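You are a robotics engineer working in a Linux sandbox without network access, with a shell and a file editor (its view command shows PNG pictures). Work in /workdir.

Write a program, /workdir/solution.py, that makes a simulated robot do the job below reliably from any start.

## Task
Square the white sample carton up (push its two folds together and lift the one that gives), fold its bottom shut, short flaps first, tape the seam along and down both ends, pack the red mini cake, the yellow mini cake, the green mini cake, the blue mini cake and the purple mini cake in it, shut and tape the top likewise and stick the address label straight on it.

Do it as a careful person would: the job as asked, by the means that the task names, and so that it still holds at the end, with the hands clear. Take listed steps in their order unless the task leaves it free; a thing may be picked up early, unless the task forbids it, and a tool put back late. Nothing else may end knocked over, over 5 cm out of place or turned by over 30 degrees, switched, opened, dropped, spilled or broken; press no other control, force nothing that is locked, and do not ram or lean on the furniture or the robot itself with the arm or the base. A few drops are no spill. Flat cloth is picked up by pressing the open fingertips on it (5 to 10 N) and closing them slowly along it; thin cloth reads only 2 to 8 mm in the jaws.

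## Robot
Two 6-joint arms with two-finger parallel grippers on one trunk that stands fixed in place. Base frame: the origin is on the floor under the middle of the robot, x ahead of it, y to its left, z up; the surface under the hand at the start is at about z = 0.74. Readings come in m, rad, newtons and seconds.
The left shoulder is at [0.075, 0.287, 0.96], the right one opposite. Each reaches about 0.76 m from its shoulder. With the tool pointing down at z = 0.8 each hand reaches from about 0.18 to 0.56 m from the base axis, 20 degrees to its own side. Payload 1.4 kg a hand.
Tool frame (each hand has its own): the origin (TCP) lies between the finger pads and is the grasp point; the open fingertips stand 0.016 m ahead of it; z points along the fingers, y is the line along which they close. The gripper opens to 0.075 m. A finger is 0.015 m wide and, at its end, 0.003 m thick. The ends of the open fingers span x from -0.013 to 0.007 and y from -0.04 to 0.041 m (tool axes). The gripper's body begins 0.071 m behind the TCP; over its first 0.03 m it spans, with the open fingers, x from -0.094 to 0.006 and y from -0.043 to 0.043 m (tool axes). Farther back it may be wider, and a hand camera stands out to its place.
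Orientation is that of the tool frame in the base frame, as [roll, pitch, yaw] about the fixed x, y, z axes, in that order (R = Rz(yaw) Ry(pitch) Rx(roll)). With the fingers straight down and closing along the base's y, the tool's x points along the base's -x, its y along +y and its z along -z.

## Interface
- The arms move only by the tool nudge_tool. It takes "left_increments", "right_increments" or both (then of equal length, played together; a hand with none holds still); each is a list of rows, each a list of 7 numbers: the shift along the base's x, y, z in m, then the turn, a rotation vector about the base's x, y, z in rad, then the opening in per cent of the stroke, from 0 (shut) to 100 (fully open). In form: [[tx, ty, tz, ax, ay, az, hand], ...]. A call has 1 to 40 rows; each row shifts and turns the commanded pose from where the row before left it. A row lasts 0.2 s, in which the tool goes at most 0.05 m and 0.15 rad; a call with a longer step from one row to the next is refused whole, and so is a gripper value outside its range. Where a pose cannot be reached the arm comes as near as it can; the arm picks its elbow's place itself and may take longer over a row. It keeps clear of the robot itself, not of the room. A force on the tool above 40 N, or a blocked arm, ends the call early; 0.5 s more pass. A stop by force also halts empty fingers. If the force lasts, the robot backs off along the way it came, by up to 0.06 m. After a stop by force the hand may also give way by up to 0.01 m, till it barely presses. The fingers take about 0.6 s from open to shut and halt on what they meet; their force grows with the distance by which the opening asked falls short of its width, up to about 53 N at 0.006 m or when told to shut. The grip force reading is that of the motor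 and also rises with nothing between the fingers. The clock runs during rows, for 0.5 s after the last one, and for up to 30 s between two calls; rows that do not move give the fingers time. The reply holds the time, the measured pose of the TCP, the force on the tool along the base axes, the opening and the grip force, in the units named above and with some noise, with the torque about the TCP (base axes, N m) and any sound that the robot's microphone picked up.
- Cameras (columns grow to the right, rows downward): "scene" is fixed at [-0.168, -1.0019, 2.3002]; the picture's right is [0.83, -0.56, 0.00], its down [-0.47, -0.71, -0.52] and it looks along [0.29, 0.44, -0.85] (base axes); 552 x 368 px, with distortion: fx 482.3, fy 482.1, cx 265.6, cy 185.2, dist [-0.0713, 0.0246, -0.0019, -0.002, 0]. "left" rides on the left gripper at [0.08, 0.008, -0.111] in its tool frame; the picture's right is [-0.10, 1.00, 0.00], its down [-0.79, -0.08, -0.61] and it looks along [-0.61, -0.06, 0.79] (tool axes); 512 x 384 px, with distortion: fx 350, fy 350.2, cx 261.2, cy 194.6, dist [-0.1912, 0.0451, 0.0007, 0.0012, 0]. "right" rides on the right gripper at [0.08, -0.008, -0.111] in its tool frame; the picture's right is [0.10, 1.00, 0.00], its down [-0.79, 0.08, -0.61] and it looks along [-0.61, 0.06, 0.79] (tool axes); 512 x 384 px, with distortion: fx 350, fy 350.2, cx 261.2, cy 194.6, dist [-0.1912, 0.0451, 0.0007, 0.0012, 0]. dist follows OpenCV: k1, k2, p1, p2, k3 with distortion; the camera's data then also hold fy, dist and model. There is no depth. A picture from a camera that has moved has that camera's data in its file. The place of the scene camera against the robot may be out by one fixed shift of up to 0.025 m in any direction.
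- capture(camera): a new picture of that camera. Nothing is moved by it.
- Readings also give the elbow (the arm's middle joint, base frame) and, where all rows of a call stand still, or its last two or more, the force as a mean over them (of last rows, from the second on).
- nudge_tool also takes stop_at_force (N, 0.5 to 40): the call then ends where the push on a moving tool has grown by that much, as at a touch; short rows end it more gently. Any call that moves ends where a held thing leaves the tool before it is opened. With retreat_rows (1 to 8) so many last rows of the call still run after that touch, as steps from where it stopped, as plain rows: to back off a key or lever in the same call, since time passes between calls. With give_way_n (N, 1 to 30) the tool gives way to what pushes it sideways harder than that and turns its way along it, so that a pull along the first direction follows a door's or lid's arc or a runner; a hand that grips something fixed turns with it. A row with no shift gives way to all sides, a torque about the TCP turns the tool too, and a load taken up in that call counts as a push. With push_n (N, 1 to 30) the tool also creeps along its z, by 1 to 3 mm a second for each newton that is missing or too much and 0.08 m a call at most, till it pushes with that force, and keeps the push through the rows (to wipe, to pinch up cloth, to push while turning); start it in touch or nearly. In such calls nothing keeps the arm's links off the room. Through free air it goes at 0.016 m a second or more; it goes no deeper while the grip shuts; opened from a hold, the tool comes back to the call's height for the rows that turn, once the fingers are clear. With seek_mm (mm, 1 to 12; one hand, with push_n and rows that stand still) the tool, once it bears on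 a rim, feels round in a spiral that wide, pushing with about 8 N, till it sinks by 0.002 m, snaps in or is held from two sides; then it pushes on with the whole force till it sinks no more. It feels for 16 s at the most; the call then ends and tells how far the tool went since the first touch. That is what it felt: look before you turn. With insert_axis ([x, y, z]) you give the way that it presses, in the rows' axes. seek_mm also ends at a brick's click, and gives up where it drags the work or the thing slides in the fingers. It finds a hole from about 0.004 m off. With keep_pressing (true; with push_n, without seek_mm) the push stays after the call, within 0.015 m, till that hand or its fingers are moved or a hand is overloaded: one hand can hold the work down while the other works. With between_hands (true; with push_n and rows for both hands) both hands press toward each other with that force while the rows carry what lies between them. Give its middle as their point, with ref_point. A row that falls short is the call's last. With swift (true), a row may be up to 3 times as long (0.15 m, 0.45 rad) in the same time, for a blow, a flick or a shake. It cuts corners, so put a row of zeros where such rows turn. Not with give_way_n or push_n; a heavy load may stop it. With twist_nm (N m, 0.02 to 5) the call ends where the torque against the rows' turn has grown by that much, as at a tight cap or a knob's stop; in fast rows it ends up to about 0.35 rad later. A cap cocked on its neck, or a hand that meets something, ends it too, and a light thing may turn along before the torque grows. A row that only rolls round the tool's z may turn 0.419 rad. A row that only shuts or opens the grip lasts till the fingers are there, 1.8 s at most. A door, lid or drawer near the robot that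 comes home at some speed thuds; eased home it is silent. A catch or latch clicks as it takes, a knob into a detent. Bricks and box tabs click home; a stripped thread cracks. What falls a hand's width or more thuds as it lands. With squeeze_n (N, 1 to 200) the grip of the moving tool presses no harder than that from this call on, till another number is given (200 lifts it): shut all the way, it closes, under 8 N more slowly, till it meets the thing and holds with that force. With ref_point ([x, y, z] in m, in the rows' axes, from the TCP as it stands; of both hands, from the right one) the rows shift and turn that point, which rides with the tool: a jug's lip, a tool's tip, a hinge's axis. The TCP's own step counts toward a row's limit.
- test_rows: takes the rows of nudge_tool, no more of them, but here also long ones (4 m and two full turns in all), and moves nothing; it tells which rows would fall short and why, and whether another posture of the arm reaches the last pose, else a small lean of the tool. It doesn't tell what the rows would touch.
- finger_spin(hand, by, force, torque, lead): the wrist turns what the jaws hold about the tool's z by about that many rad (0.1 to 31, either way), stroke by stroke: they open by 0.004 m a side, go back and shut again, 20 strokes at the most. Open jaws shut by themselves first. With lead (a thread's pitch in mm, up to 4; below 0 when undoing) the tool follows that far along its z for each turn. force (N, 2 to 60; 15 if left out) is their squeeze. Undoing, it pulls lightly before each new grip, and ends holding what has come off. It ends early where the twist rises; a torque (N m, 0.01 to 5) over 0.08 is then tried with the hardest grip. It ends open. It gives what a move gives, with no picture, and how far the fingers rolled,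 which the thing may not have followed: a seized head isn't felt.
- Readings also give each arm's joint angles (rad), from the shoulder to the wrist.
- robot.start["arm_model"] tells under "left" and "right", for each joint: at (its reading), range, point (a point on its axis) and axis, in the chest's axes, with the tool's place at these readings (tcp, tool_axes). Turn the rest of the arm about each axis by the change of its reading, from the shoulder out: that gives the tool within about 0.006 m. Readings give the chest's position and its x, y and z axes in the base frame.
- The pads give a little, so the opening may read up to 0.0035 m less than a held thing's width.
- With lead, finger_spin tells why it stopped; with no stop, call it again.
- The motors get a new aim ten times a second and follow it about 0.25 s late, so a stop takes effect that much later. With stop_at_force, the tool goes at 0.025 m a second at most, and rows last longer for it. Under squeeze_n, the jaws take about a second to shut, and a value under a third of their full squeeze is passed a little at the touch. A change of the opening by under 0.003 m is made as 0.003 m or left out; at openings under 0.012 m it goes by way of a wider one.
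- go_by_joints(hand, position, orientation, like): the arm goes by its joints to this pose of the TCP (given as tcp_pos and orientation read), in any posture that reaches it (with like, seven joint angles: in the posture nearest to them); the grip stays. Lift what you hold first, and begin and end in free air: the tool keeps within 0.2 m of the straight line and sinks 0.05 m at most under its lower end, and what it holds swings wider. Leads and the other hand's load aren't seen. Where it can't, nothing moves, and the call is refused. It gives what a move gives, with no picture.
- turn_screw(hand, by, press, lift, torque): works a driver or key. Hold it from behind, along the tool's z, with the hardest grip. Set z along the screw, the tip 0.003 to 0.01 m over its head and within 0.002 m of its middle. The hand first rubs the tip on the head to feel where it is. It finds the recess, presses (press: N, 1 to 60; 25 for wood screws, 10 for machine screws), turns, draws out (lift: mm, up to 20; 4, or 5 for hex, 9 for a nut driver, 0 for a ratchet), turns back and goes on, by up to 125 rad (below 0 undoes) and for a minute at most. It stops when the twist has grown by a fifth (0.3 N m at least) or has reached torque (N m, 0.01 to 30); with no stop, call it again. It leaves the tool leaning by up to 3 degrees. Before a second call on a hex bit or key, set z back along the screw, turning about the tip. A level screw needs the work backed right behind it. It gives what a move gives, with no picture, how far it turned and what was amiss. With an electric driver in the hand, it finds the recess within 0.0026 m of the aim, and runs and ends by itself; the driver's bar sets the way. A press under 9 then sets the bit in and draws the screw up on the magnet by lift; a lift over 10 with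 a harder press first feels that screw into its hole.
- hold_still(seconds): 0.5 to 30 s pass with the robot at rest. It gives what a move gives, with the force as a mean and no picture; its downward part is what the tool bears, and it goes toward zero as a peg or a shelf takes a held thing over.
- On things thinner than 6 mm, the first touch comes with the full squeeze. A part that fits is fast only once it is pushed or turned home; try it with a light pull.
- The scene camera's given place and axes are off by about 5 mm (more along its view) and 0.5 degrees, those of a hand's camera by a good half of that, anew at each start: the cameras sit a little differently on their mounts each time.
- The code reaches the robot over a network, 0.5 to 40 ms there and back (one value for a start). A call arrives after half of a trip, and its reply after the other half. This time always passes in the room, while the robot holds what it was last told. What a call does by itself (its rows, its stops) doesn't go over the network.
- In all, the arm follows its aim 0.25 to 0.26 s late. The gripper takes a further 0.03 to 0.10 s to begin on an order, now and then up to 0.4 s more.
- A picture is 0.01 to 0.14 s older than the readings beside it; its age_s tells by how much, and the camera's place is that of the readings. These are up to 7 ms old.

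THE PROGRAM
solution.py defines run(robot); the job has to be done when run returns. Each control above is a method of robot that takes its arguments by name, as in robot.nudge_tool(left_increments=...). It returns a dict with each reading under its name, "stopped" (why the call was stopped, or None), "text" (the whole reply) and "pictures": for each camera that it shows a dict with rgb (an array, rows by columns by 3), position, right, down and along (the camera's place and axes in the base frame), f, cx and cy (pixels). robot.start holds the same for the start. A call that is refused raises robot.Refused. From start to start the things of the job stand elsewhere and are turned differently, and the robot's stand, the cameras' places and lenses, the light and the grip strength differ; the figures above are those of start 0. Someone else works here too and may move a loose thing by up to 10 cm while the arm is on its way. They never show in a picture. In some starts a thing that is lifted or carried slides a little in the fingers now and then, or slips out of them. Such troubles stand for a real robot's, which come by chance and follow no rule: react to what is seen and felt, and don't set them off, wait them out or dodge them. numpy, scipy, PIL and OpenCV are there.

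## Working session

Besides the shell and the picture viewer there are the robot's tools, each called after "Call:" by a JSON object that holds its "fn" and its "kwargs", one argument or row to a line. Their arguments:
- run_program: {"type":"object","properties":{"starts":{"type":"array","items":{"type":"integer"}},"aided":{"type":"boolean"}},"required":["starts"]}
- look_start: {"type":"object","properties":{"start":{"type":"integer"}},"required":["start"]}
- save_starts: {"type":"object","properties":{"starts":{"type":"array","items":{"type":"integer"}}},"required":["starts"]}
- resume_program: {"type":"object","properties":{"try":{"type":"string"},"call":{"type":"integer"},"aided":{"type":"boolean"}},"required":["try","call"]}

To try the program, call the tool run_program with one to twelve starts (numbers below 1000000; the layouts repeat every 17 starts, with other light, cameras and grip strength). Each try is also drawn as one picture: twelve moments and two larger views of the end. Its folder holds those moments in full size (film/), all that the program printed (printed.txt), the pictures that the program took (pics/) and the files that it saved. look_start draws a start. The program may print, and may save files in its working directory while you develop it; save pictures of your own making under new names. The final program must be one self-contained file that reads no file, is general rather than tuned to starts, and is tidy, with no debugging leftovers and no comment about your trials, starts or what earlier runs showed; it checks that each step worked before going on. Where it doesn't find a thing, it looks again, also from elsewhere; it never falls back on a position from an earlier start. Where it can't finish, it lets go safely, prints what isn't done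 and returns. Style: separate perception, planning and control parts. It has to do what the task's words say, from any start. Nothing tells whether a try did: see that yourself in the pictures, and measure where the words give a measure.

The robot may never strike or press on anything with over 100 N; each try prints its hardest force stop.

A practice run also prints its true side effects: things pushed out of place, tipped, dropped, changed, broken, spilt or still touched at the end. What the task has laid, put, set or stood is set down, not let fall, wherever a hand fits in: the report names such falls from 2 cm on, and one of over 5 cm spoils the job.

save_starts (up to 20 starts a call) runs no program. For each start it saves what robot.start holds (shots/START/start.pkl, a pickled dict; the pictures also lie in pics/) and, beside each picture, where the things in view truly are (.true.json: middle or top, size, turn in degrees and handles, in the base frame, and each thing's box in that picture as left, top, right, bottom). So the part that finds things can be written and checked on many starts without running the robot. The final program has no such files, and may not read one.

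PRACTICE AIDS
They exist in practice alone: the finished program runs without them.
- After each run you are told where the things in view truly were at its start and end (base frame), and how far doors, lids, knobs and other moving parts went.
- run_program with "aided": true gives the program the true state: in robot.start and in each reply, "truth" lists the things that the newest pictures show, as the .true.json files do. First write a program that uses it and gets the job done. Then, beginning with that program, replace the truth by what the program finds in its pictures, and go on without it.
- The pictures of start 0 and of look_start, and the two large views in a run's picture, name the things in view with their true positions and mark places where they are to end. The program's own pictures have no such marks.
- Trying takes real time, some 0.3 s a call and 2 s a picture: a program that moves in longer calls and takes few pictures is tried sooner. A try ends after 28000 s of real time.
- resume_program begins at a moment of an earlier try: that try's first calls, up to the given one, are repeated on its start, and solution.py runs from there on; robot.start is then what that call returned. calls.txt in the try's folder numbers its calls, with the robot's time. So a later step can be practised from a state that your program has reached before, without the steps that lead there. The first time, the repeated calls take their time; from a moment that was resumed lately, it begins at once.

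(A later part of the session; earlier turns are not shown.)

View /workdir/tmp/p1.png

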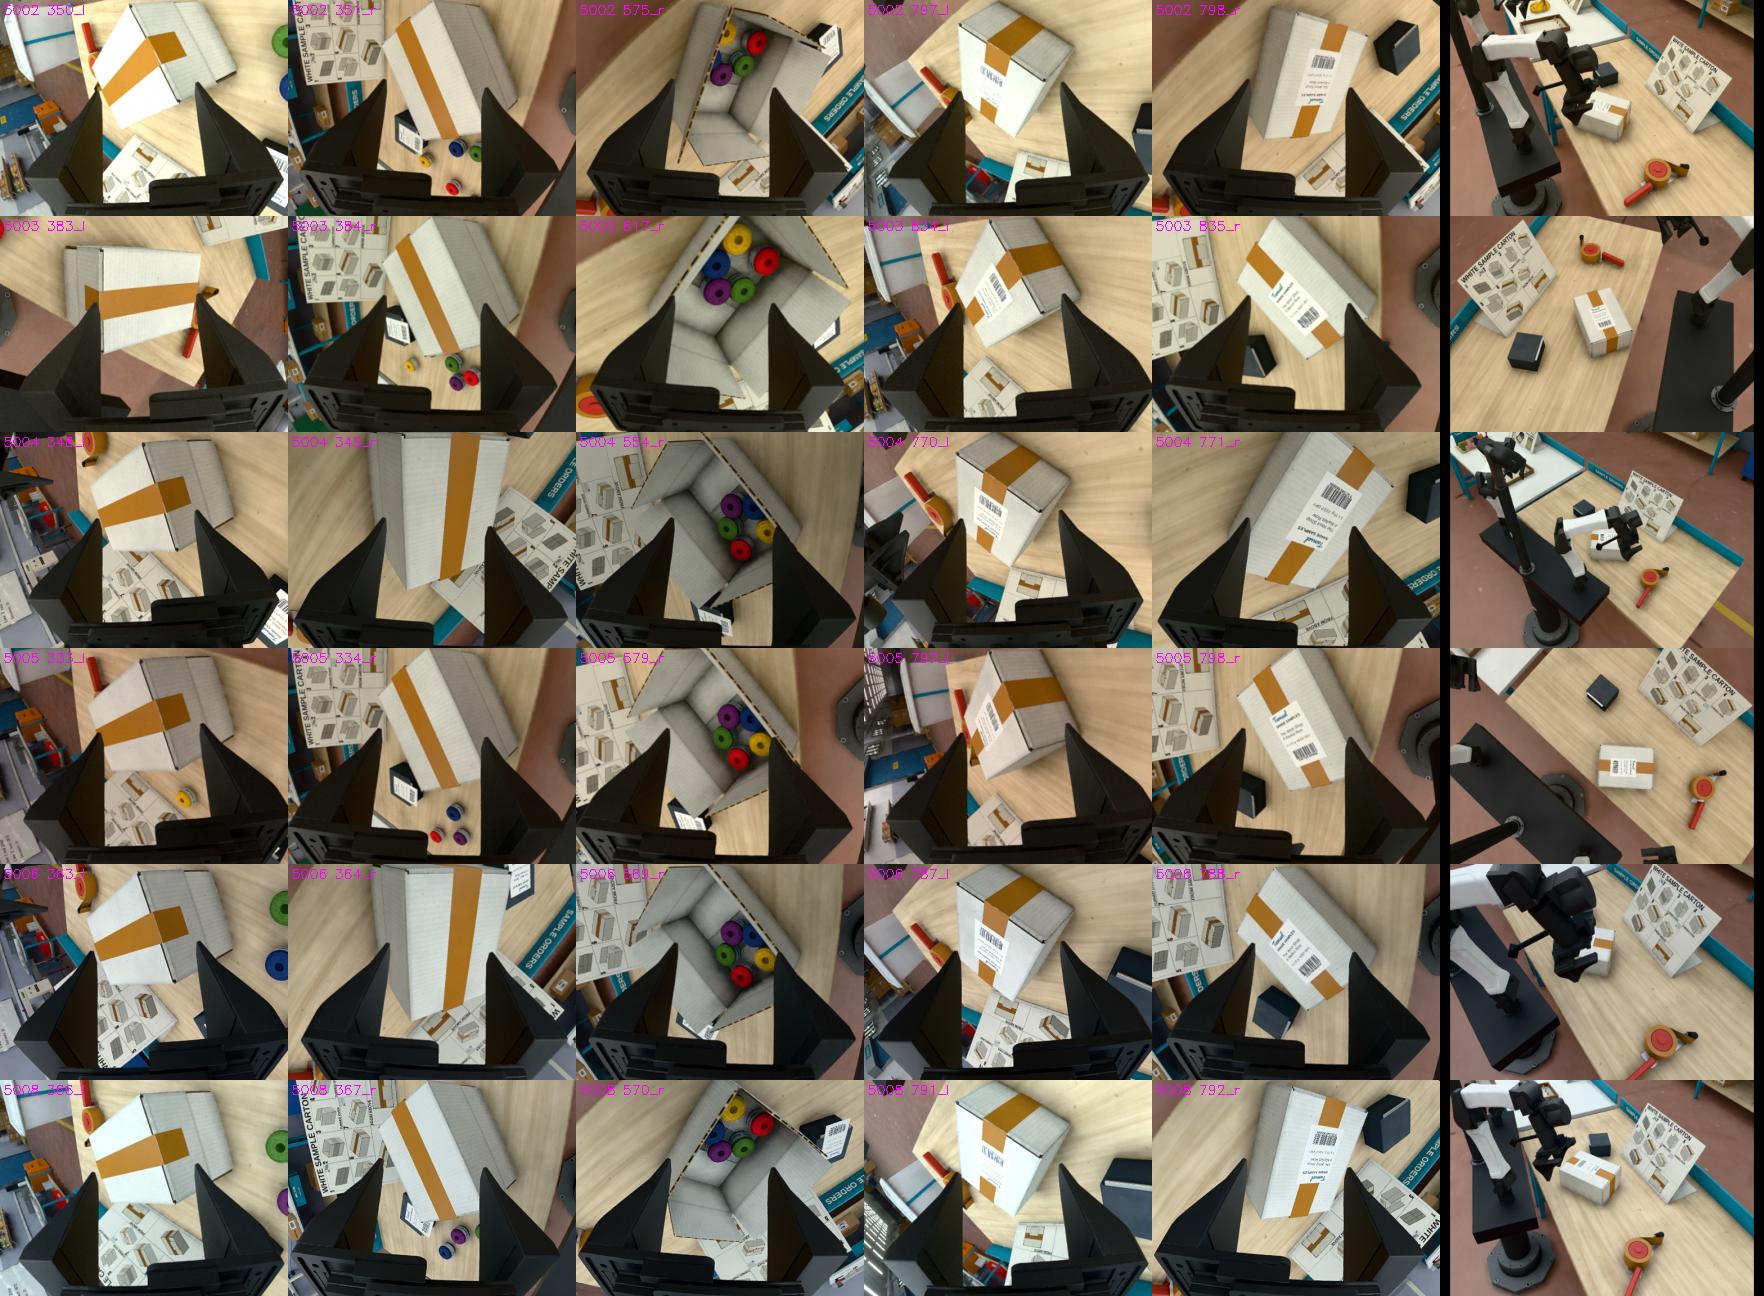

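View /workdir/tmp/p2.png

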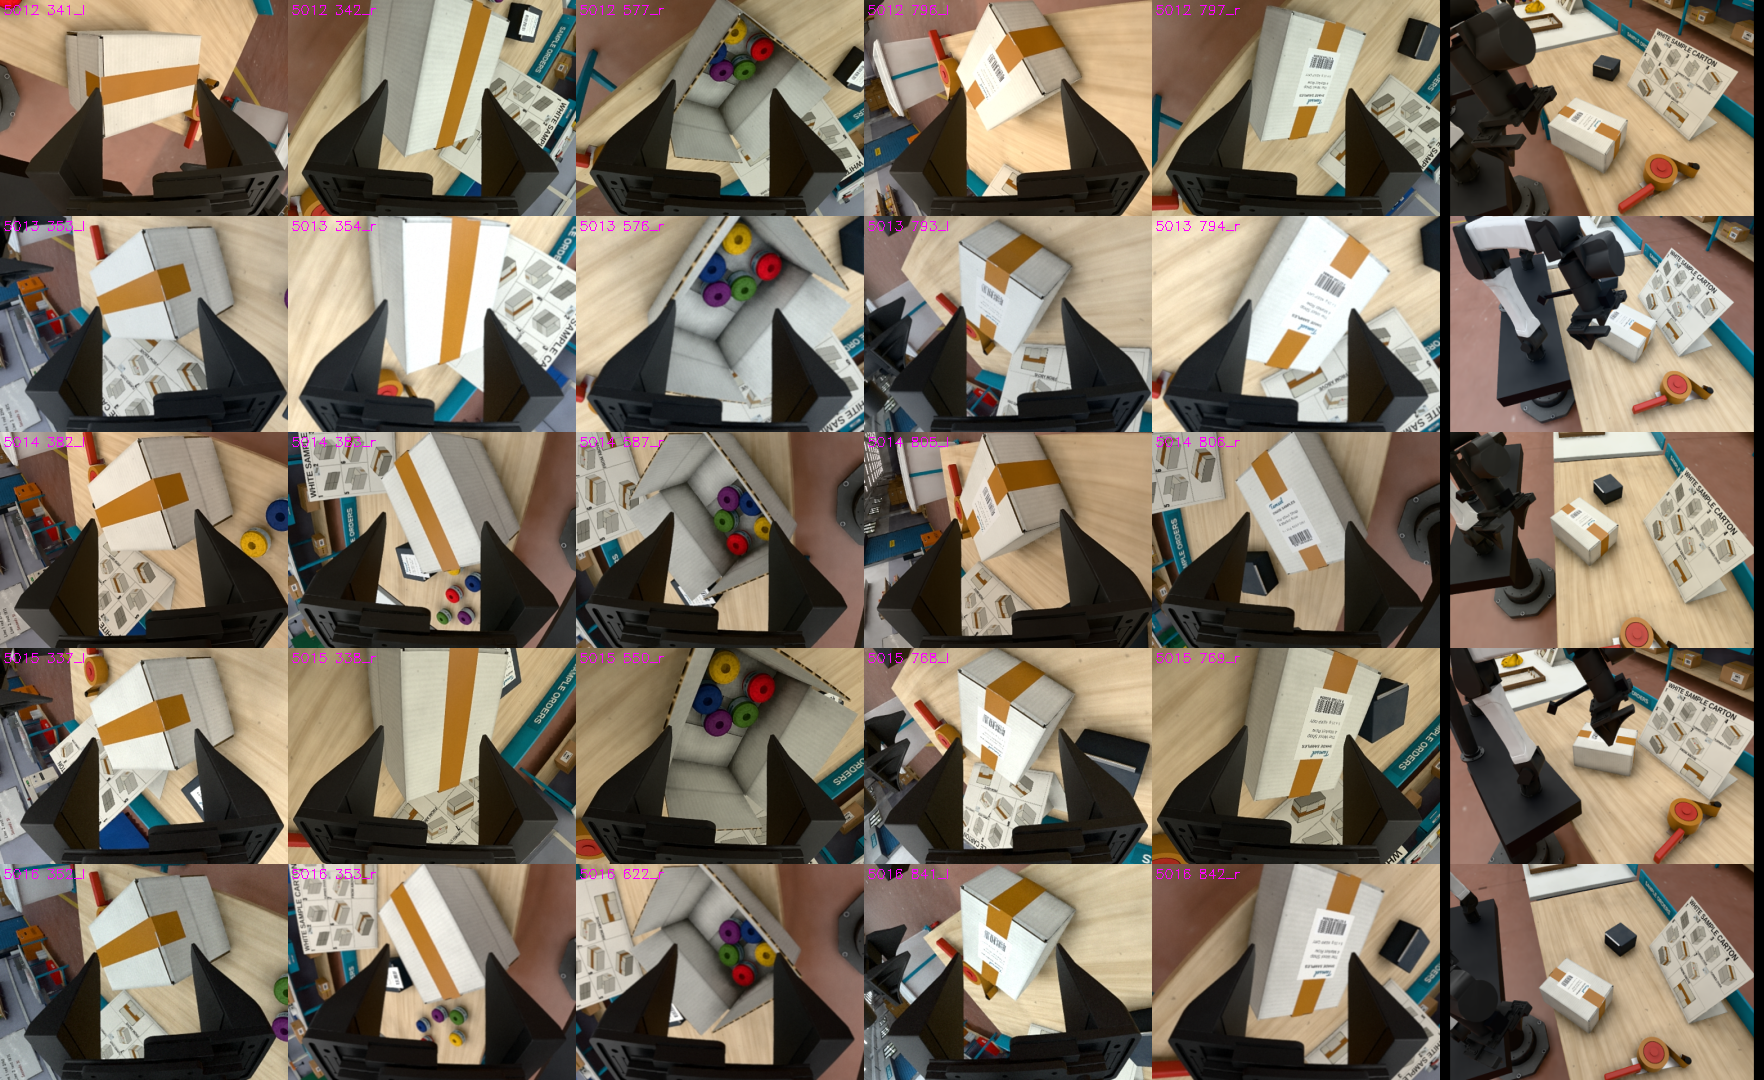

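```bash
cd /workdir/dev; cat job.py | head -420
```

```text
from worker import *


# =====================================================================================
# Control: the steps of the job
# =====================================================================================
TOP_SPOTS = {"left": (-0.092, 0, TOP + 0.002), "right": (0.092, 0, TOP + 0.002)}
SIDE_SPOTS = {"left": (-0.1, WIDTH / 2 + CARD, 0), "right": (0.1, WIDTH / 2 + CARD, 0)}
STOP_FORCE, TAPED_DEPTH = 6, 0.028
OPENING = ((15, 25), (25, 22), (35, 17), (45, 13), (55, 10), (65, 8), (78, 6), (88, 6))  # the walls' angle (degrees) and the push on the folds


class Job(Worker):
    """Each step begins from the state that was last seen, so that it can be taken up again after a trouble."""

    def __init__(self, robot):
        super().__init__(robot)
        self.retry = 0
        self.creased = False  # whether the walls' folds have been bent, after which they give more easily

    # ---- the carton's place and shape ----------------------------------------------
    def still_in_place(self, evidences):
        """A quick check by a view that shows only a part of the carton."""
        confirm(edge_fit(self.carton, evidences) > 0.11 - 0.03 * self.retry, "the carton has been moved")

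    def drag(self, goal, spots, force=4):
        """Slide the carton to a pose with fingertips that press on it. They aim beyond it, and farther if they stay short."""
        def pushing(hand, T, beyond):
            return Step(shifted(T, beyond * ways[hand]), force * (0.33 * ways[hand] - EZ))

        arms, carton = self.arms, self.carton
        for span in (1, 0.7):
            paths, merit = plan_drag(arms, carton, goal, {hand: vec(span, 1, 1) * spot for hand, spot in spots.items()})
            if merit > 0.03:
                break
        if merit < 0:
            goal = between(carton.T, goal, 0.6)
            paths, merit = plan_drag(arms, carton, goal, {"right": np.mean(list(spots.values()), 0)})
        require(merit, "drag the carton")
        arms.travel({**PARK, **{hand: raised(path[0], 0.04) for hand, path in paths.items()}}, 0)
        self.move({hand: [raised(path[0], 0.004), Step(path[0], -force * EZ)] for hand, path in paths.items()}, speed=0.06)
        ways = {hand: unit(tf(path[-1], TIP) - tf(path[0], TIP) + 1e-9) for hand, path in paths.items()}
        self.move({hand: [pushing(hand, T, 0.009) for T in path[1:]] for hand, path in paths.items()}, speed=0.08)
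        for beyond in (0.018, 0.027):
            short = [hand for hand, path in paths.items() if (tf(path[-1], TIP) - tf(arms.where(hand), TIP)) @ ways[hand] > 0.005]
            if short:
                self.move({hand: [pushing(hand, paths[hand][-1], beyond)] for hand in short}, speed=0.05)
        self.move({hand: [arms.where(hand), raised(arms.where(hand), 0.04)] for hand in paths}, speed=0.1)
        self.see_carton(carton.moved_to(goal))

    def drag_to_site(self, plan, spots, force=4):
        """Drag the carton till the plan for its site leaves it where it is."""
        for _ in range(3):
            there = plan(self.arms, self.carton)
            if there is self.carton:
                break
            self.drag(there.T, spots, force)

    def make_room(self):
        """Bring the flat carton to where it can be squared, and the loose things out of its way."""
        for enough in (0.06, 0.04, 0.02, 0, -0.02, -0.03):
            flat = self.carton
            there = plan_squaring_site(self.arms, flat, enough)
            self.clear(squaring_zone(self.arms, flat, there))
            if there is not flat:
                self.drag(there.T, {"left": (-0.15, 0.004, 0), "right": (0.11, 0.004, 0)}, 7)
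            elif separation(self.see_carton(), flat) < 0.02:
                return
        raise Failure("the flat carton does not come to its place")

    def on_fold(self, flat, slack=0.022):
        """Check that the right fingertip has not sunk inside the arc of the fold."""
        foot = tf(on_table(*footing(flat)), (LENGTH / 2, 0, 0))
        radius, aimed = (norm(tf(T, TIP) - foot) for T in (self.arms.where("right"), self.arms.aimed("right")))
        confirm(radius > aimed - slack, "the fingertip has slipped off the fold")

    def lead_fold(self, flat, *stages):
        """Lead the right fold along its arc through stages (angle, force), against the left fingertip on the other fold."""
        left, steps = fold_stop(flat), []
        for angle, force in stages:
            T = on_arc(flat, angle, self.arms.goal["right"].opening)
            push = force * unit(tf(left, TIP) - tf(T, TIP))
            steps.append((Step(left, -push * vec(1, 1, 0) - min(STOP_FORCE, force / 2) * EZ), Step(T, push)))
        self.move(dict(zip(SIDE, zip(*steps))), speed=0.05)
        self.on_fold(flat)

    def meet_groove(self, flat, height):
        """Set the left fingertip on the table as a stop for one fold of the flat carton, and push the right one between the walls' ends
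        at the other, at a height over the table as it feels it. The right hand repeats its approach till the joints' friction is made up for."""
        arms, u = self.arms, heading(footing(flat)[1])
        above = {"left": raised(fold_stop(flat), 0.01), "right": fold_tool("right", flat, 0.312, 0.008)}
        arms.travel({hand: raised(T, 0.04) for hand, T in above.items()}, 0)
        self.move({hand: [T] for hand, T in above.items()}, speed=0.08)
        arms.settle(above, 0.002, 2)
        self.move({"left": [raised(arms.aimed("left"), -0.02)], "right": [Step(raised(arms.aimed("right"), -0.008), -4 * EZ)]}, speed=0.04, rest=1)
        goal = fold_tool("right", flat, 0.287, height + tf(arms.where("right"), TIP)[2] - TABLE_Z)
        T = goal
        for _ in range(7):
            self.move({"left": [Step(fold_stop(flat), -STOP_FORCE * EZ)], "right": [shifted(T, 0.035 * u), T, Step(T, -3 * u)]}, speed=0.04)
            error = tf(goal, TIP) - tf(arms.where("right"), TIP)
            if abs(error[2]) < 0.0009:
                break
            T = shifted(T, np.clip(0.7 * (error - (error @ u) * u), -0.004, 0.004))

    def buckle(self, flat):
        """Push the flat carton's folds together and lift the right one; they come nearer as it opens. Lead the walls upright."""
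        def span():
            return norm(tf(arms.where("right"), TIP) - tf(arms.where("left"), TIP))

        arms, u = self.arms, heading(footing(flat)[1])
        self.meet_groove(flat, (0.0087, 0.0078, 0.0096)[0 if self.creased else self.retry % 3])
        right, stages = arms.aimed("right"), [(angle, max(5, 0.5 * force) if self.creased else force) for angle, force in OPENING]
        for force, lift in ((12, 0), (25, 0), (25, 0.007), (20 if self.creased else 25, 0.02)):
            self.move({"left": [Step(fold_stop(flat), force * u - STOP_FORCE * EZ)], "right": [Step(raised(right, lift), -force * u)]}, speed=0.03)
            self.on_fold(flat)
        flat_span, self.creased = span(), True
        self.lead_fold(flat, *stages[:3])
        self.creased = span() < flat_span - 0.003
        if not self.creased:
            self.lead_fold(flat, (15, 17), (2, 12))
        confirm(self.creased, "the carton has not opened")
        self.lead_fold(flat, *stages[3:])

    def meet_fold(self, flat, angle, opening=0.032):
        """Set the left fingertip as a stop for a carton that stands partly open, and the open right hand astride its other fold.
        Lead the walls upright."""
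        arms, u = self.arms, heading(footing(flat)[1])
        left, right = shifted(fold_stop(flat), -0.018 * u), shifted(on_arc(flat, angle, opening), 0.014 * u)
        arms.travel({"left": raised(left, 0.04), "right": raised(right, 0.04)}, {"left": 0, "right": opening})
        self.arrive("right", raised(right, 0.025), speed=0.06)
        self.go("left", raised(left, 0.002), raised(fold_stop(flat), 0.002), Step(fold_stop(flat), -STOP_FORCE * EZ), speed=0.06)
        self.go("right", Step(raised(arms.aimed("right"), -0.025), -EZ), speed=0.04)
        self.lead_fold(flat, (angle, 4), (angle, np.interp(angle, (20, 60, 90), (20, 9, 6))))
        self.lead_fold(flat, *[stage for stage in OPENING if stage[0] > angle])

    def lean_over(self, flat, seconds):
        """Lead the upright walls over to the other side and keep them there, so that they spring back square."""
        def pressing(angle, force):
            return Step(on_arc(flat, angle, self.arms.goal["right"].opening), force * unit(-EZ - 0.22 * heading(footing(flat)[1])))

        self.go("right", pressing(91, 8))
        self.on_fold(flat, 0.012)
        self.move({"left": [fold_tool("left", flat, -0.16, 0.04), fold_tool("left", flat, -0.24, 0.12)], "right": [pressing(92, 8), pressing(96, 11)]})
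        for angles in ((104,), (112, 120, 127, 133)):
            self.on_fold(flat, 0.012)
            self.go("right", *[pressing(angle, 10) for angle in angles], speed=0.05)
        self.arms.rest(seconds)
        self.go("right", *[pressing(angle, 2) for angle in (125, 112, 100)], *[pressing(94, 0).shifted(rise * EZ) for rise in (0.008, 0.05)], speed=0.06)

    def leave_folds(self, flat):
        """Part the hands beyond the carton's flat length, so that it springs back on the table and is not lifted between them."""
        u, here = heading(footing(flat)[1]), {hand: self.arms.where(hand) for hand in SIDE}
        beyond = (tf(fold_tool("right", flat, 0.32, 0), TIP) - tf(here["right"], TIP)) @ u
        self.arms.follow({hand: [here[hand], shifted(here[hand], shift * u + 0.01 * EZ)] for hand, shift in zip(SIDE, (-0.025, beyond))}, speed=0.05)

    def square(self, tolerance=4 * DEG):
        """Square the lying carton up, holding it over for longer each time that it springs back too far."""
        for seconds in (6, 10, 20):
            if self.carton.shear < tolerance:
                break
            if self.carton.shear > 78 * DEG:
                self.make_room()
            else:
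                self.clear(squaring_zone(self.arms, self.carton, self.carton))
            flat, angle = self.carton, 90 - self.carton.shear / DEG
            self.guesses = [lying_carton(*footing(flat), shear) for shear in (0, 45 * DEG, FLAT)]
            try:
                self.buckle(flat) if angle < 12 else self.meet_fold(flat, angle)
                self.lean_over(flat, seconds)
            except Failure:
                self.leave_folds(flat)
                raise
            self.see_carton()
        confirm(abs(self.carton.shear) < 12 * DEG, "the carton is not square")

    def stand_up(self, foot):
        """Roll the lying carton by its upper flap onto its far end, which is `foot` from its middle."""
        self.drag_to_site(functools.partial(plan_rising_site, foot=foot), SIDE_SPOTS)
        arms, carton = self.arms, self.carton
        meet, path, merit, standing = plan_stand_up(arms, carton, standing_site(arms, STANDING_YAW), foot)
        require(merit, "stand the carton up")
        arms.travel({"left": PARK["left"], "right": drawn_back(meet, FLAP_ENTRY)}, 0.05)
        self.arrive("right", meet, speed=0.06)
        self.go("right", Step(between(meet, path[0], 0.5), opening=0.02), Step(path[0], opening=0), rest=3, speed=0.05)
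        confirm(0.0012 < arms.width("right") < 0.009, "the right hand has missed the flap")
        self.guesses = [standing.folded({FAR_FLAP: -10 * DEG}), carton]
        self.go("right", *[raised(T, -0.004 * (k >= 4)) for k, T in enumerate(path)][1:], speed=0.06, rest=1)
        arms.grip("right", 0.05)
        self.go("right", drawn_back(path[-1], 0.045), speed=0.08)
        confirm(not self.see_carton().lies, "the carton has fallen back")

    def lay_down(self):
        """Tip the upside-down carton onto its far wall."""
        arms = self.arms
        self.drag_to_site(plan_turning_site, TOP_SPOTS)
        path, merit, lying_down = plan_lay_down(arms, self.carton)
        require(merit, "lay the carton down")
        arms.travel({"left": PARK["left"], "right": raised(path[0], 0.04)}, 0)
        self.arrive("right", raised(path[0], 0.008), speed=0.06)
        arms.bias["right"] = (arms.aimed("right") - raised(path[0], 0.008))[:3, 3]
        self.guesses = [lying_down.moved_to(shifted(lying_down.T, 0.05 * lying_down.T[:3, 2])), self.carton]
        arms.track([{"right": [Step(T, -force * EZ)]} for T, force in zip(path, (4, 4, 3, 2, 1.5))], np.eye(3)[:2], speed=0.04)
        self.go("right", *[shifted(T, arms.bias["right"]) for T in path[5:]], speed=0.03)
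        confirm(self.see_carton().lies, "the carton has not tipped over")

    def upend(self):
        """Stand the squared carton on its top flaps."""
        if self.carton.lies:
            self.square()
            self.drag_to_site(functools.partial(plan_rising_site, foot=HEIGHT / 2 + FLAP), SIDE_SPOTS)
            self.square(8 * DEG)
            self.stand_up(HEIGHT / 2 + FLAP)

    def turn_over(self):
        """Stand the carton on its taped bottom."""
        if self.carton.shut:
            self.lay_down()
        if self.carton.lies:
            self.stand_up(TOP)
        self.spread()

    # ---- flaps ---------------------------------------------------------------------
    def spread(self):
        """Slide the open carton to its site and bend its long flaps outward, clear of the short ones."""
        arms, site = self.arms, standing_site(self.arms, FOLDING_YAW)
        if self.carton.gapes and stands_at(self.carton, site, 0.025, 5 * DEG):
            return
        paths, merit, spread = plan_spread(arms, self.carton, site, -46 * DEG)
        if merit < 0:
            self.slide_to(site)
            paths, merit, spread = plan_spread(arms, self.carton, site, -46 * DEG)
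        require(merit, "spread the long flaps")
        self.pinch(paths)
        self.move({hand: [Step(T, -EZ) for T in path[2:5]] for hand, path in paths.items()}, speed=0.06)
        arms.rest(4)
        self.move({hand: [path[3], Step(path[3], opening=PINCH_OPENING)] for hand, path in paths.items()}, speed=0.08)
        self.move({hand: [path[5]] for hand, path in paths.items()})
        flaps = self.see_carton(spread).flaps
        confirm(max(flaps[key] for key in LONG_FLAPS) < -4 * DEG, "the long flaps do not stay spread")

    def fold(self, hand, pinch, roll, press, holding=None):
        """Bend a flap and keep the fingertip on it. The other hand, if it is holding a flap down, leaves when this one takes over."""
        arms = self.arms
        self.pinch({hand: pinch})
        self.go(hand, *roll[:3], speed=0.07)
        if holding:
            self.leave_flap(OTHER[hand], holding)
            self.park(OTHER[hand])
        for steps, speed in ((roll[3:], 0.07), (press[:2], 0.018), (press[2:] + press[-1:], 0.07)):
            arms.track([{hand: [step]} for step in steps], EZ[None], speed=speed)

    def leave_flap(self, hand, steps):
        self.go(hand, steps[-2].T, raised(steps[2].T, 0.01), raised(steps[2].T, 0.06), speed=0.08)

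    def fold_alone(self, hand, key, last, seconds):
        """Fold a flap to the last angle (degrees) with one hand, hold it there for some seconds and let it spring back."""
        arms, carton = self.arms, self.carton
        plan = plan_fold(arms, hand, carton, key, last)
        self.park(OTHER[hand])
        self.fold(hand, *plan)
        arms.rest(seconds)
        self.leave_flap(hand, plan[2])
        self.see_carton(carton.folded({key: 0.64 * (last - 12) * DEG}))

    def crease(self, hand, key, last):
        """Bend a flap far beyond level, so that it springs back to level."""
        arms, carton = self.arms, self.carton
        steps = plan_crease(arms, hand, carton, key, last)
        arms.travel({OTHER[hand]: PARK[OTHER[hand]], hand: raised(steps[0].T, 0.03)}, steps[0].opening)
        arms.track([{hand: [step]} for step in steps[:1] * 2 + steps + steps[-1:]], sliding=True, speed=0.05)
        arms.rest(2)
        self.go(hand, *[Step(step.T, opening=step.opening) for step in steps[-2::-1]], raised(steps[0].T, 0.03), speed=0.06)
        self.see_carton(carton.folded({key: PI / 2}))

    def fold_right_flap(self):
        if self.carton.flaps[RIGHT_FLAP] < 42 * DEG:
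            self.fold_alone("right", RIGHT_FLAP, 100, 3 + 4 * self.retry)
            confirm(self.carton.flaps[RIGHT_FLAP] > 42 * DEG, "the right flap has sprung back")
        for last, enough in ((152, 82), (158, 80), (162, 75)):
            if self.carton.flaps[RIGHT_FLAP] < enough * DEG:
                self.crease("right", RIGHT_FLAP, last)
        confirm(self.carton.flaps[RIGHT_FLAP] > 71 * DEG, "the right flap does not stay down")

    def fold_far_flap(self):
        """The right hand folds the left short flap and holds it down till the far flap lies over it."""
        arms, carton = self.arms, self.carton
        short, far = plan_trapping(arms, carton)
        self.park("left")
        self.guesses = [carton.folded({LEFT_FLAP: 87 * DEG, FAR_FLAP: 50 * DEG})]
        self.fold("right", *short)
        self.fold("left", *far, holding=short[2])
        arms.rest(6)
        self.leave_flap("left", far[2])
        confirm(self.see_carton().traps_short_flaps, "the far flap does not lie over the short ones")

    def slide_to(self, site):
        """Bring the standing carton to a site: a shut one by its top, an open one by a flap."""
        slack = 0.75 ** self.retry
        for _ in range(2):
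            if stands_at(self.carton, site, 0.016 * slack, 4 * DEG * slack):
                break
            if self.carton.shut:
                self.drag(raised(site, self.carton.T[2, 3] - TABLE_Z), TOP_SPOTS)
                continue
            hand, path, there = plan_slide(self.arms, self.carton, site)
            self.park(OTHER[hand])
            self.pinch({hand: path})
            self.go(hand, Step(path[2], -0.5 * EZ), speed=0.04, turn=0.15)
            self.arms.settle({hand: path[2]}, 0.003, 2)
            self.go(hand, Step(path[2], opening=PINCH_OPENING), path[3], speed=0.08)
            self.see_carton(there)

    def close(self):
        """Fold the upper flaps shut, short ones first, and tape them."""
        if self.is_taped():
            return
        self.stage_gun()
        if not self.carton.traps_short_flaps:
            self.spread()
            self.fold_right_flap()
            self.fold_far_flap()
        for seconds in (6, 8, 12):
            if np.ptp(self.carton.gap) > 0.061:
                self.fold_alone("left", min(LONG_FLAPS, key=self.carton.flaps.get), 90, seconds)
        confirm(np.ptp(self.carton.gap) < 0.069, "the long flaps have sprung back")
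        self.slide_to(standing_site(self.arms, TAPING_YAW))
        self.take_gun(TAPING_GRIP)
        self.tape(self.sight_gun())
        confirm(self.is_taped(), "the tape does not run along the seam and down both ends")

    # ---- tape ----------------------------------------------------------------------
    def sight_gun(self):
        """Show the gun to the left camera, in line with the seam. Returns the tool's pose in the frame of the gun as it is seen."""
        arms, carton = self.arms, self.carton
        arms.travel({"right": gun_upright(carton, WALL_RUN + 0.025, TOP + 0.08, 92) @ TAPING_GRIP}, speed=0.15, turn=0.5)
        self.view_from(["left"], carton.at(END + 0.03, 0, TOP + 0.09), 0.42, carton.T[:3, :3] @ vec(1, 0, -0.6))
        self.still_in_place(self.look(["left"]))
        nose = find_nose(GunNose(arms.where("right") @ inv(TAPING_GRIP)), TAPING_GRIP, self.seen)
        confirm(nose, "the tape gun does not show in the hand")
        return inv(shifted(nose.T, -seam_offset(carton, self.seen))) @ arms.where("right")

    def hold_long_flaps(self):
        """Leaves the open left hand astride the seam, holding both flaps down."""
        arms, carton = self.arms, self.carton
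        hold = plan_press(arms, "left", carton, -0.075, STROKE, alone=False)
        astride = shifted(hold, np.mean(carton.gap) * carton.T[:3, 1])
        arms.travel({"left": raised(astride, 0.085)}, STROKE)
        self.arrive("left", raised(astride, 0.07), speed=0.06)
        self.go("left", raised(arms.aimed("left"), -0.025), Step(raised(hold, 0.025), -3 * EZ), Step(hold, -10 * EZ), Step(hold, -16 * EZ), speed=0.04)
        self.things["carton"], self.guesses = carton.closed(), [carton.closed(), carton.closed(52 * DEG)]
        confirm(abs(arms.where("left")[2, 3] - hold[2, 3]) < 0.016, "the long flaps are not down")

    def tape(self, grip):
        """Roll the gun up the right wall, along the seam and down the left wall, and cut the tape. The left hand holds the carton:
        first astride the seam, then beside it."""
        arms, carton = self.arms, self.carton.closed()
        R = carton.T[:3, :3]

        def step(x, z, raise_by, fx=0.0, fz=0.0):
            T = shifted(gun_upright(carton, x, z, raise_by), -ROLLER_DRIFT * (fz < -2 and x < 0.05) * R[:, 1])
            return Step(T @ grip, R @ vec(fx, 0, fz), inv(grip)[:3, 3])

        def roll(steps, lower=0.0, may_snap=False):
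            """Returns how far the roller has gone beyond its last aim."""
            for s in [s.shifted(-lower * EZ) for s in steps]:
                pressing = R.T @ s.wrench[:3]
                brace = Step(arms.aimed("left"), -HOLDING_FORCE * EZ - 0.6 * pressing[0] * R[:, 0])
                arms.track([{"right": [s]}], R.T[np.abs(pressing) < 1.2], meanwhile={"left": [brace]}, speed=0.05)
                beyond = (tf(arms.where("right"), s.at) - tf(s.T, s.at)) @ unit(s.wrench[:3] + 1e-9)
                confirm(norm(pressing) < 3 or beyond < 0.022, "the tape gun has lost touch with the carton")
                confirm(may_snap or not arms.heard("snap"), "the tape has torn")
            return beyond

        steps = [step(x, z, raise_by, fx, fz) for (x, z, _, _, fx, fz), raise_by in zip(TAPE_PATH, plan_taping(arms, carton, grip))]
        cuts = [step(-WALL_RUN, TAPE_PATH[-1][1], raise_by, 4, 0) for raise_by in (42, 50, 56, 62)]
        off = step(-WALL_RUN - 0.025, TAPE_PATH[-1][1], 42)
        self.hold_long_flaps()
        hold = plan_hold(arms, carton, steps[HAND_OVER:] + cuts + [off])
        arms.travel({"right": steps[0].T}, speed=0.15, turn=0.5)
        roll(steps[:UNDER_WAY], may_snap=True)
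        lower = np.clip(roll(steps[UNDER_WAY:HAND_OVER + 1]) - GRIP_GIVE, 0, 0.012)
        self.go("left", arms.aimed("left"), raised(arms.aimed("left"), 0.035))
        arms.travel({"left": raised(hold, 0.03)}, 0)
        self.go("left", hold, Step(hold, -16 * EZ), speed=0.06)
        roll(steps[HAND_OVER + 1:-1], lower)
        for cut in steps[-1:] + cuts:
            roll([cut], lower, may_snap=True)
            if arms.heard("snap"):
                break
        self.move({"right": [off], "left": [Step(hold, -12 * EZ)]}, speed=0.05)
        self.go("left", hold, raised(hold, 0.03))
        self.park("left")
        self.put_down("right")
        self.see_carton()

    def is_taped(self):
        """Judge the tape by the last look at the carton."""
        return self.carton.shut and taped_share(self.carton, self.seen, -0.115, 0.115) > 0.85 and all(map(self.end_is_taped, SIDE))

    def end_is_taped(self, hand):
        """Whether the tape runs down the end wall on this hand's side. The hand takes a closer look if the last one does not show that."""
        carton, side = self.carton, -SIDE[hand]
        for sight in ((-side, 0.2, -0.2), (-side, 0.3, -0.6)):
            with contextlib.suppress(Failure):
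                if taped_depth(carton, self.seen, side) < TAPED_DEPTH:
                    self.view_from([hand], carton.at(side * END, 0, 0.02), 0.33, carton.T[:3, :3] @ sight)
                    self.look([hand])
        return taped_depth(carton, self.seen, side) >= TAPED_DEPTH

    # ---- cakes and label -----------------------------------------------------------
    def look_inside(self, x=0.0, y=0.05):
        self.arms.travel({"right": plan_view(self.arms, "right", self.carton.at(x, y, 0), -EZ)}, speed=0.16, turn=0.55)
        return self.look(["right"])

    def is_packed(self, name):
        """Whether a cake shows in the carton, in the last look or else from one of several places."""
        spots = (CAKE_SPOTS[COLOURS.index(name)][1:], (0.05, 0.05), (-0.02, -0.07))
        return holds(self.carton, name, self.seen) or any(holds(self.carton, name, self.look_inside(*spot)) for spot in spots)

    def pack(self, name):
```

```bash
cd /workdir/dev; cat worker.py
```

```text
from mover import *


# =====================================================================================
# Control: looking at the things and handling the loose ones
# =====================================================================================
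SURVEY = {
    "left": [(-0.4, -0.4, 2.1, 1.3, 1.3, -1.6), (0.8, 0.1, 2.1, 1.1, 2.4, -1.0), (0.6, 0.3, 1.4, 1.2, 1.8, -0.8),
             (0.6, 0.1, 1.6, 1.0, 1.6, 0.4), (0.4, -0.4, 2.3, 0.4, 1.2, 1.7), (0.2, 0.0, 2.2, 0.3, 0.8, 1.4),
             (0.2, 0.4, 1.7, 1.3, 0.8, 1.6), (0.0, 0.0, 1.5, 1.4, 1.57, 0.0)],
    "right": [(0.7, -0.1, 2.2, 0.5, 2.4, -0.9), (0.0, -0.2, 2.2, 0.7, 2.3, -1.8), (-0.8, 0.4, 1.4, 1.3, 1.6, -1.1),
              (-0.8, 0.0, 2.1, 0.9, 0.9, 1.4), (-0.3, 0.0, 1.7, 1.3, 1.8, 1.6), (0.4, 0.2, 1.3, 1.4, 1.5, 1.5),
              (0.2, 0.3, 1.9, 0.8, 0.8, 1.8), (0.0, -0.1, 1.5, 1.3, 1.57, 0.0)]}
SIGHT = {"left": unit(vec(0.25, -0.6, -0.75)), "right": unit(vec(0.4, 0.3, -0.85))}
LOOKOUTS = (("left", 0.4, 0.05), ("right", 0.42, -0.55), ("left", 0.6, 0.2), ("right", 0.3, -0.25), ("left", 0.62, -0.1),
            ("right", 0.65, -0.4), ("left", 0.3, 0.3), ("right", 0.45, -0.1))


def confirm(condition, otherwise):
    if not condition:
        raise Failure(otherwise)


class Worker:
    """Keeps track of where the things are, and takes and puts the loose ones."""

    def __init__(self, robot):
        self.arms = Mover(robot)
        self.things = self.arms.things
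        self.palettes = {}
        self.seen = []      # the evidence of the last look
        self.guesses = []   # states in which the present motion may leave the carton
        self.loads = {}     # for a hand that holds something: its name, the thing where it lay, and the tool's pose in its frame
        self.gun_home = None

    @property
    def carton(self):
        return self.things["carton"]

    # ---- looking -------------------------------------------------------------------
    def survey(self):
        """Look over the whole table, calibrate the arms on it and find the things."""
        arms, views = self.arms, []
        arms.swing({hand: [PARK[hand]] for hand in SIDE})
        for hand in SIDE:
            for posture in SURVEY[hand]:
                arms.jump(hand, vec(*posture))
                arms.rest()
                views.append(arms.look(hand))
            arms.jump(hand, PARK[hand])
        models, misfit = calibrate(views)
        confirm(misfit < 1.5, "the views of the table do not fit together")
        arms.adopt(models)
        self.palettes = {hand: Palette([view for view in views if view.hand == hand]) for hand in SIDE}
        self.things.update(find_things([Evidence(view, self.palettes[view.hand]) for view in views]))
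        for name in SOUGHT:
            self.known(name)

    def look(self, hands, on_wood=None):
        self.arms.rest()
        self.seen = [Evidence(self.arms.look(hand), self.palettes[hand], self.arms.body(OTHER[hand]), on_wood) for hand in hands]
        return self.seen

    def view_from(self, hands, target, distance=0.42, sight=None):
        """Bring the hands' cameras to where they see the target."""
        def viewpoints(hands):
            poses = {}
            for hand in hands:
                poses[hand] = plan_view(self.arms, hand, target, SIGHT[hand] if sight is None else sight, distance, poses.get(OTHER[hand]))
            return poses

        try:
            self.arms.travel(viewpoints(hands), STROKE)
        except Failure:
            for hand in hands:
                self.arms.travel(viewpoints([hand]), STROKE)

    def look_for(self, name, thing):
        """Search the whole table for a thing, from more and more places."""
        evidences, others = [], [other for key, other in self.things.items() if key not in (name, "table")]
        for hand, x, y in LOOKOUTS:
            with contextlib.suppress(Failure):
                self.park(OTHER[hand])
                self.view_from([hand], vec(x, y, TABLE_Z), 0.5, vec(x - 0.2, 0, -0.7))
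                evidences += self.look([hand])
                found = find_anywhere(thing, evidences, self.things["bench"], others)
                if found:
                    self.things[name] = found
                    return found
        raise Failure("the %s is not to be found" % (name + " cake" * (name in COLOURS)))

    def known(self, name):
        """A thing as it was last seen; one that has been lost is looked for."""
        return self.things.get(name) or self.look_for(name, SOUGHT[name])

    def note_moved(self):
        """Take note of the loose things that the last look shows in new places. Returns whether there are any."""
        moved_things = find_moved({name: self.things[name] for name in ("gun", *COLOURS) if name in self.things}, self.seen)
        self.things.update(moved_things)
        return bool(moved_things)

    def still_there(self, name, hand, tolerance, **options):
        """Measure a thing anew from where the hand is. One that does not show is no longer known."""
        expected = self.things.pop(name)
        found = find(expected, self.look([hand]), **options)
        confirm(found, "the %s is gone from its place" % (name + " cake" * (name in COLOURS)))
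        self.things[name] = found
        return separation(found, expected) < tolerance

    def see(self, name, hand, distance):
        """Take a close look at a thing, and another if it has moved."""
        for _ in range(3):
            self.view_from([hand], self.known(name).middle, distance)
            if self.still_there(name, hand, 0.04):
                break
        return self.things[name]

    def see_carton(self, *guesses, hands=tuple(SIDE)):
        """Measure the carton anew, and note loose things that have moved. The given hands are free to move for a good view."""
        guesses, self.guesses = guesses or self.guesses or [self.carton], []
        for _ in range(3):
            self.things["carton"] = guesses[0]
            with contextlib.suppress(Cramped):
                self.view_from(hands, guesses[0].middle)
            self.look(SIDE, lambda points: np.abs(self.things["bench"].inside(points) - 0.25) < 0.25)
            self.things["carton"] = find_carton(guesses, self.seen)
            if likeness(self.carton, self.seen) < 0.6:
                self.look_for("carton", guesses[0])
            elif norm(self.carton.middle - guesses[0].middle) < 0.05:
                break
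            guesses = [self.carton]
        self.note_moved()
        return self.carton

    # ---- small motions -------------------------------------------------------------
    def park(self, *hands):
        away = [hand for hand in hands if np.abs(self.arms.posture(hand) - PARK[hand]).max() > 0.02]
        self.arms.travel({hand: PARK[hand] for hand in away})

    def move(self, paths, **options):
        stop = self.arms.follow(paths, **options)
        confirm(not stop, "an arm was stopped: %s" % stop)

    def go(self, hand, *path, **options):
        self.move({hand: path}, **options)

    def arrive(self, hand, T, **options):
        self.go(hand, T, **options)
        self.arms.settle({hand: T})

    def pinch(self, paths):
        """Hands come by the first pose of their paths to the second, and take a flap there."""
        arms, poses = self.arms, {hand: path[1] for hand, path in paths.items()}
        arms.travel({hand: path[0] for hand, path in paths.items()}, PINCH_OPENING)
        self.move({hand: [T] for hand, T in poses.items()}, speed=0.08)
        arms.settle(poses, 0.003, 2)
        self.move({hand: [Step(arms.aimed(hand), opening=0)] for hand in poses}, rest=3)
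        for hand in poses:
            confirm(0.0012 < arms.width(hand) < 0.009, "the %s hand has missed the flap" % hand)

    def withdraw(self, hand):
        """Open a hand and draw it back from whatever it touches."""
        arms, here = self.arms, self.arms.where(hand)
        arms.go(hand, here)
        arms.let_go(hand, min(STROKE, max(PINCH_OPENING, arms.width(hand) + 0.01)))
        for T in (raised(drawn_back(here, 0.04), 0.015), raised(drawn_back(here, 0.05), 0.08)):
            if arms.merits(hand, T, without=("carton",), alone=False) > 0:
                arms.go(hand, T)

    def recover(self):
        """After a trouble: stop pressing, put back what the hands still hold, draw them away and look at the carton."""
        arms = self.arms
        arms.follow({hand: [arms.where(hand)] for hand in self.loads or SIDE})
        for hand in list(self.loads):
            if arms.width(hand) < self.loads[hand][1].THICKNESS:
                del self.loads[hand]
            elif self.loads[hand][0] in COLOURS:
                arms.go(hand, raised(arms.where(hand), max(0, TABLE_Z + 0.24 - arms.where(hand)[2, 3])))
        for hand in sorted(SIDE, key=lambda hand: hand not in self.loads):
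            with contextlib.suppress(Failure):
                self.put_down(hand) if hand in self.loads else self.withdraw(hand)
        self.park(*(set(SIDE) - set(self.loads)))
        for hand in list(self.loads):
            self.put_down(hand)
        for hand in SIDE:
            arms.grip(hand, STROKE, 1, squeeze_n=200)
        if "carton" in self.things:
            self.see_carton(self.carton, *self.guesses)

    # ---- loose things --------------------------------------------------------------
    def lift(self, hand, name, grip, height, speed):
        """Raise the named thing, on which the hand has just closed."""
        thing = self.things.pop(name)
        self.loads[hand] = name, thing, grip
        self.arms.take(hand, carried(inv(grip), thing.BALLS), thing.MASS, tf(inv(grip), thing.CENTRE))
        self.go(hand, raised(thing.T @ grip, height), speed=speed)

    def put_down(self, hand, T=None):
        """Set what the hand holds on the table, with the tool at T or else where it was taken."""
        arms, (name, thing, grip) = self.arms, self.loads[hand]
        T = thing.T @ grip if T is None else T
        arms.travel({hand: raised(T, 0.05)}, speed=0.14, turn=0.5)
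        self.go(hand, raised(T, 0.015), speed=0.08)
        arms.settle({hand: raised(T, 0.015)}, 0.004, 1)
        self.go(hand, Step(raised(arms.aimed(hand), -0.016), -5 * thing.MASS * EZ, tf(inv(grip), thing.CENTRE)), speed=0.04)
        del self.loads[hand]
        self.things[name] = thing.moved_to(T @ inv(grip))
        arms.let_go(hand, min(STROKE, arms.width(hand) + 0.028))
        self.go(hand, raised(T, 0.06))
        arms.grip(hand, STROKE, 1, squeeze_n=200)

    def pick_cake(self, hand, name, tilt):
        """Take a cake with the given tilt of the tool."""
        arms, grips = self.arms, cake_grips([CAKE_TILTS[tilt]], CAKE_YAWS)
        for _ in range(3):
            cake = self.things[name]
            swing = np.abs(arms.model[hand].rough_joints(cake.T @ grips) - arms.posture(hand)).max(1)
            grip = best(grips, cake_merits(arms, hand, name, cake.T)[tilt], "take the %s cake" % name, 0.15, -0.005 * swing)
            arms.travel({hand: raised(cake.T @ grip, 0.06)}, CAKE_OPENING)
            if self.still_there(name, hand, 0.015) and not self.note_moved():
                break
        T = self.things[name].T @ grip
        self.go(hand, raised(T, 0.04), raised(T, 0.002), speed=0.08)
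        arms.settle({hand: T}, tries=1)
        confirm(arms.where(hand)[2, 3] < T[2, 3] + 0.012, "something is in the way beside the %s cake" % name)
        arms.settle({hand: T}, tries=2)
        arms.grip(hand, 0, 8, squeeze_n=3)
        confirm(0.044 < arms.width(hand) < 0.06, "the %s cake is not in the hand" % name)
        self.lift(hand, name, grip, 0.07, 0.1)

    def move_cake(self, name, zone, tilts=None):
        """Set a cake on a free spot clear of the zone's points."""
        hand, tilt, there = plan_cake_move(self.arms, name, zone, tilts)
        self.park(OTHER[hand])
        self.pick_cake(hand, name, tilt)
        self.put_down(hand, there)

    def check_seat(self, before, after, grip):
        """The taping grip has to be exact: compare the handle's outlines before and after the lift."""
        confirm(grip is not TAPING_GRIP or (before != after).sum() <= 0.3 * before.sum(), "the tape gun has slid in the fingers")

    def take_gun(self, grip):
        def handle():
            return handle_outline(arms.where("right") @ inv(grip), *self.look(["right"]))

        arms = self.arms
        for _ in range(3):
            gun = self.see("gun", "right", 0.36)
            require(gun_merits(arms, gun, grip[None])[0], "take the tape gun")
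            arms.travel({"right": raised(gun.T @ grip, 0.07)}, STROKE)
            if stays(gun, self.look(["right"])):
                break
        self.go("right", Step(raised(gun.T @ grip, 0.05), opening=0.05), gun.T @ grip, speed=0.08)
        arms.settle({"right": gun.T @ grip})
        arms.grip("right", 0, 5)
        confirm(0.017 < arms.width("right") < 0.031, "the tape gun is not in the hand")
        self.gun_home, before = self.gun_home or gun, handle()
        self.lift("right", "gun", grip, 0.05, 0.05)
        self.check_seat(before, handle(), grip)

    def move_gun(self, places, liking, taping=False):
        """Carry the gun to the best liked of the places that have room."""
        grip, place = plan_gun_move(self.arms, self.things["gun"], places, liking, taping)
        self.take_gun(grip)
        self.put_down("right", place.T @ grip)

    def stage_gun(self):
        """Lay the gun so that the hand can take it for taping."""
        gun = self.known("gun")
        if gun_merits(self.arms, gun, TAPING_GRIP[None])[0] < 0.03:
            places = gun_places((22, 28, 34, 40))
            self.move_gun(places, [-separation(place, self.gun_home or gun) for place in places], True)

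    def return_gun(self):
        """Lay the gun back where it was first taken."""
        home = self.gun_home
        if home and separation(self.known("gun"), home) > 0.02:
            nearer = unit((arm_base("right") - home.middle) * vec(1, 1, 0))
            self.move_gun([home.moved_to(shifted(home.T, shift * nearer)) for shift in (0, 0.012, 0.024)], (0, -1, -2))
            confirm(separation(self.see("gun", "right", 0.36), home) < 0.05, "the tape gun is not back in its place")

    def clear(self, zone):
        """Move the cakes and the gun away from the zone's points, and fetch cakes that the carton would hem in."""
        arms = self.arms
        pushed = [name for name in COLOURS if self.known(name) and clearance(arms, self.carton.points(19), [name]) < 0.003]
        for name in pushed:
            self.see(name, "left", 0.36)
        for name in COLOURS:
            if clearance(arms, zone, [name]) < 0.012 or hemmed_in(arms, name):
                self.move_cake(name, zone)
        gun = self.known("gun")
        if clearance(arms, zone, ["gun"]) < 0.012:
            places = [place for place in gun_places((0, 12, 24, 30, 36)) if min(block.distance(zone).min() for block in place.blocks()) > 0.02]
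            self.move_gun(places, [0.2 * (gun_merits(arms, place, TAPING_GRIP[None])[0] > 0.06) - separation(place, gun) for place in places])
```

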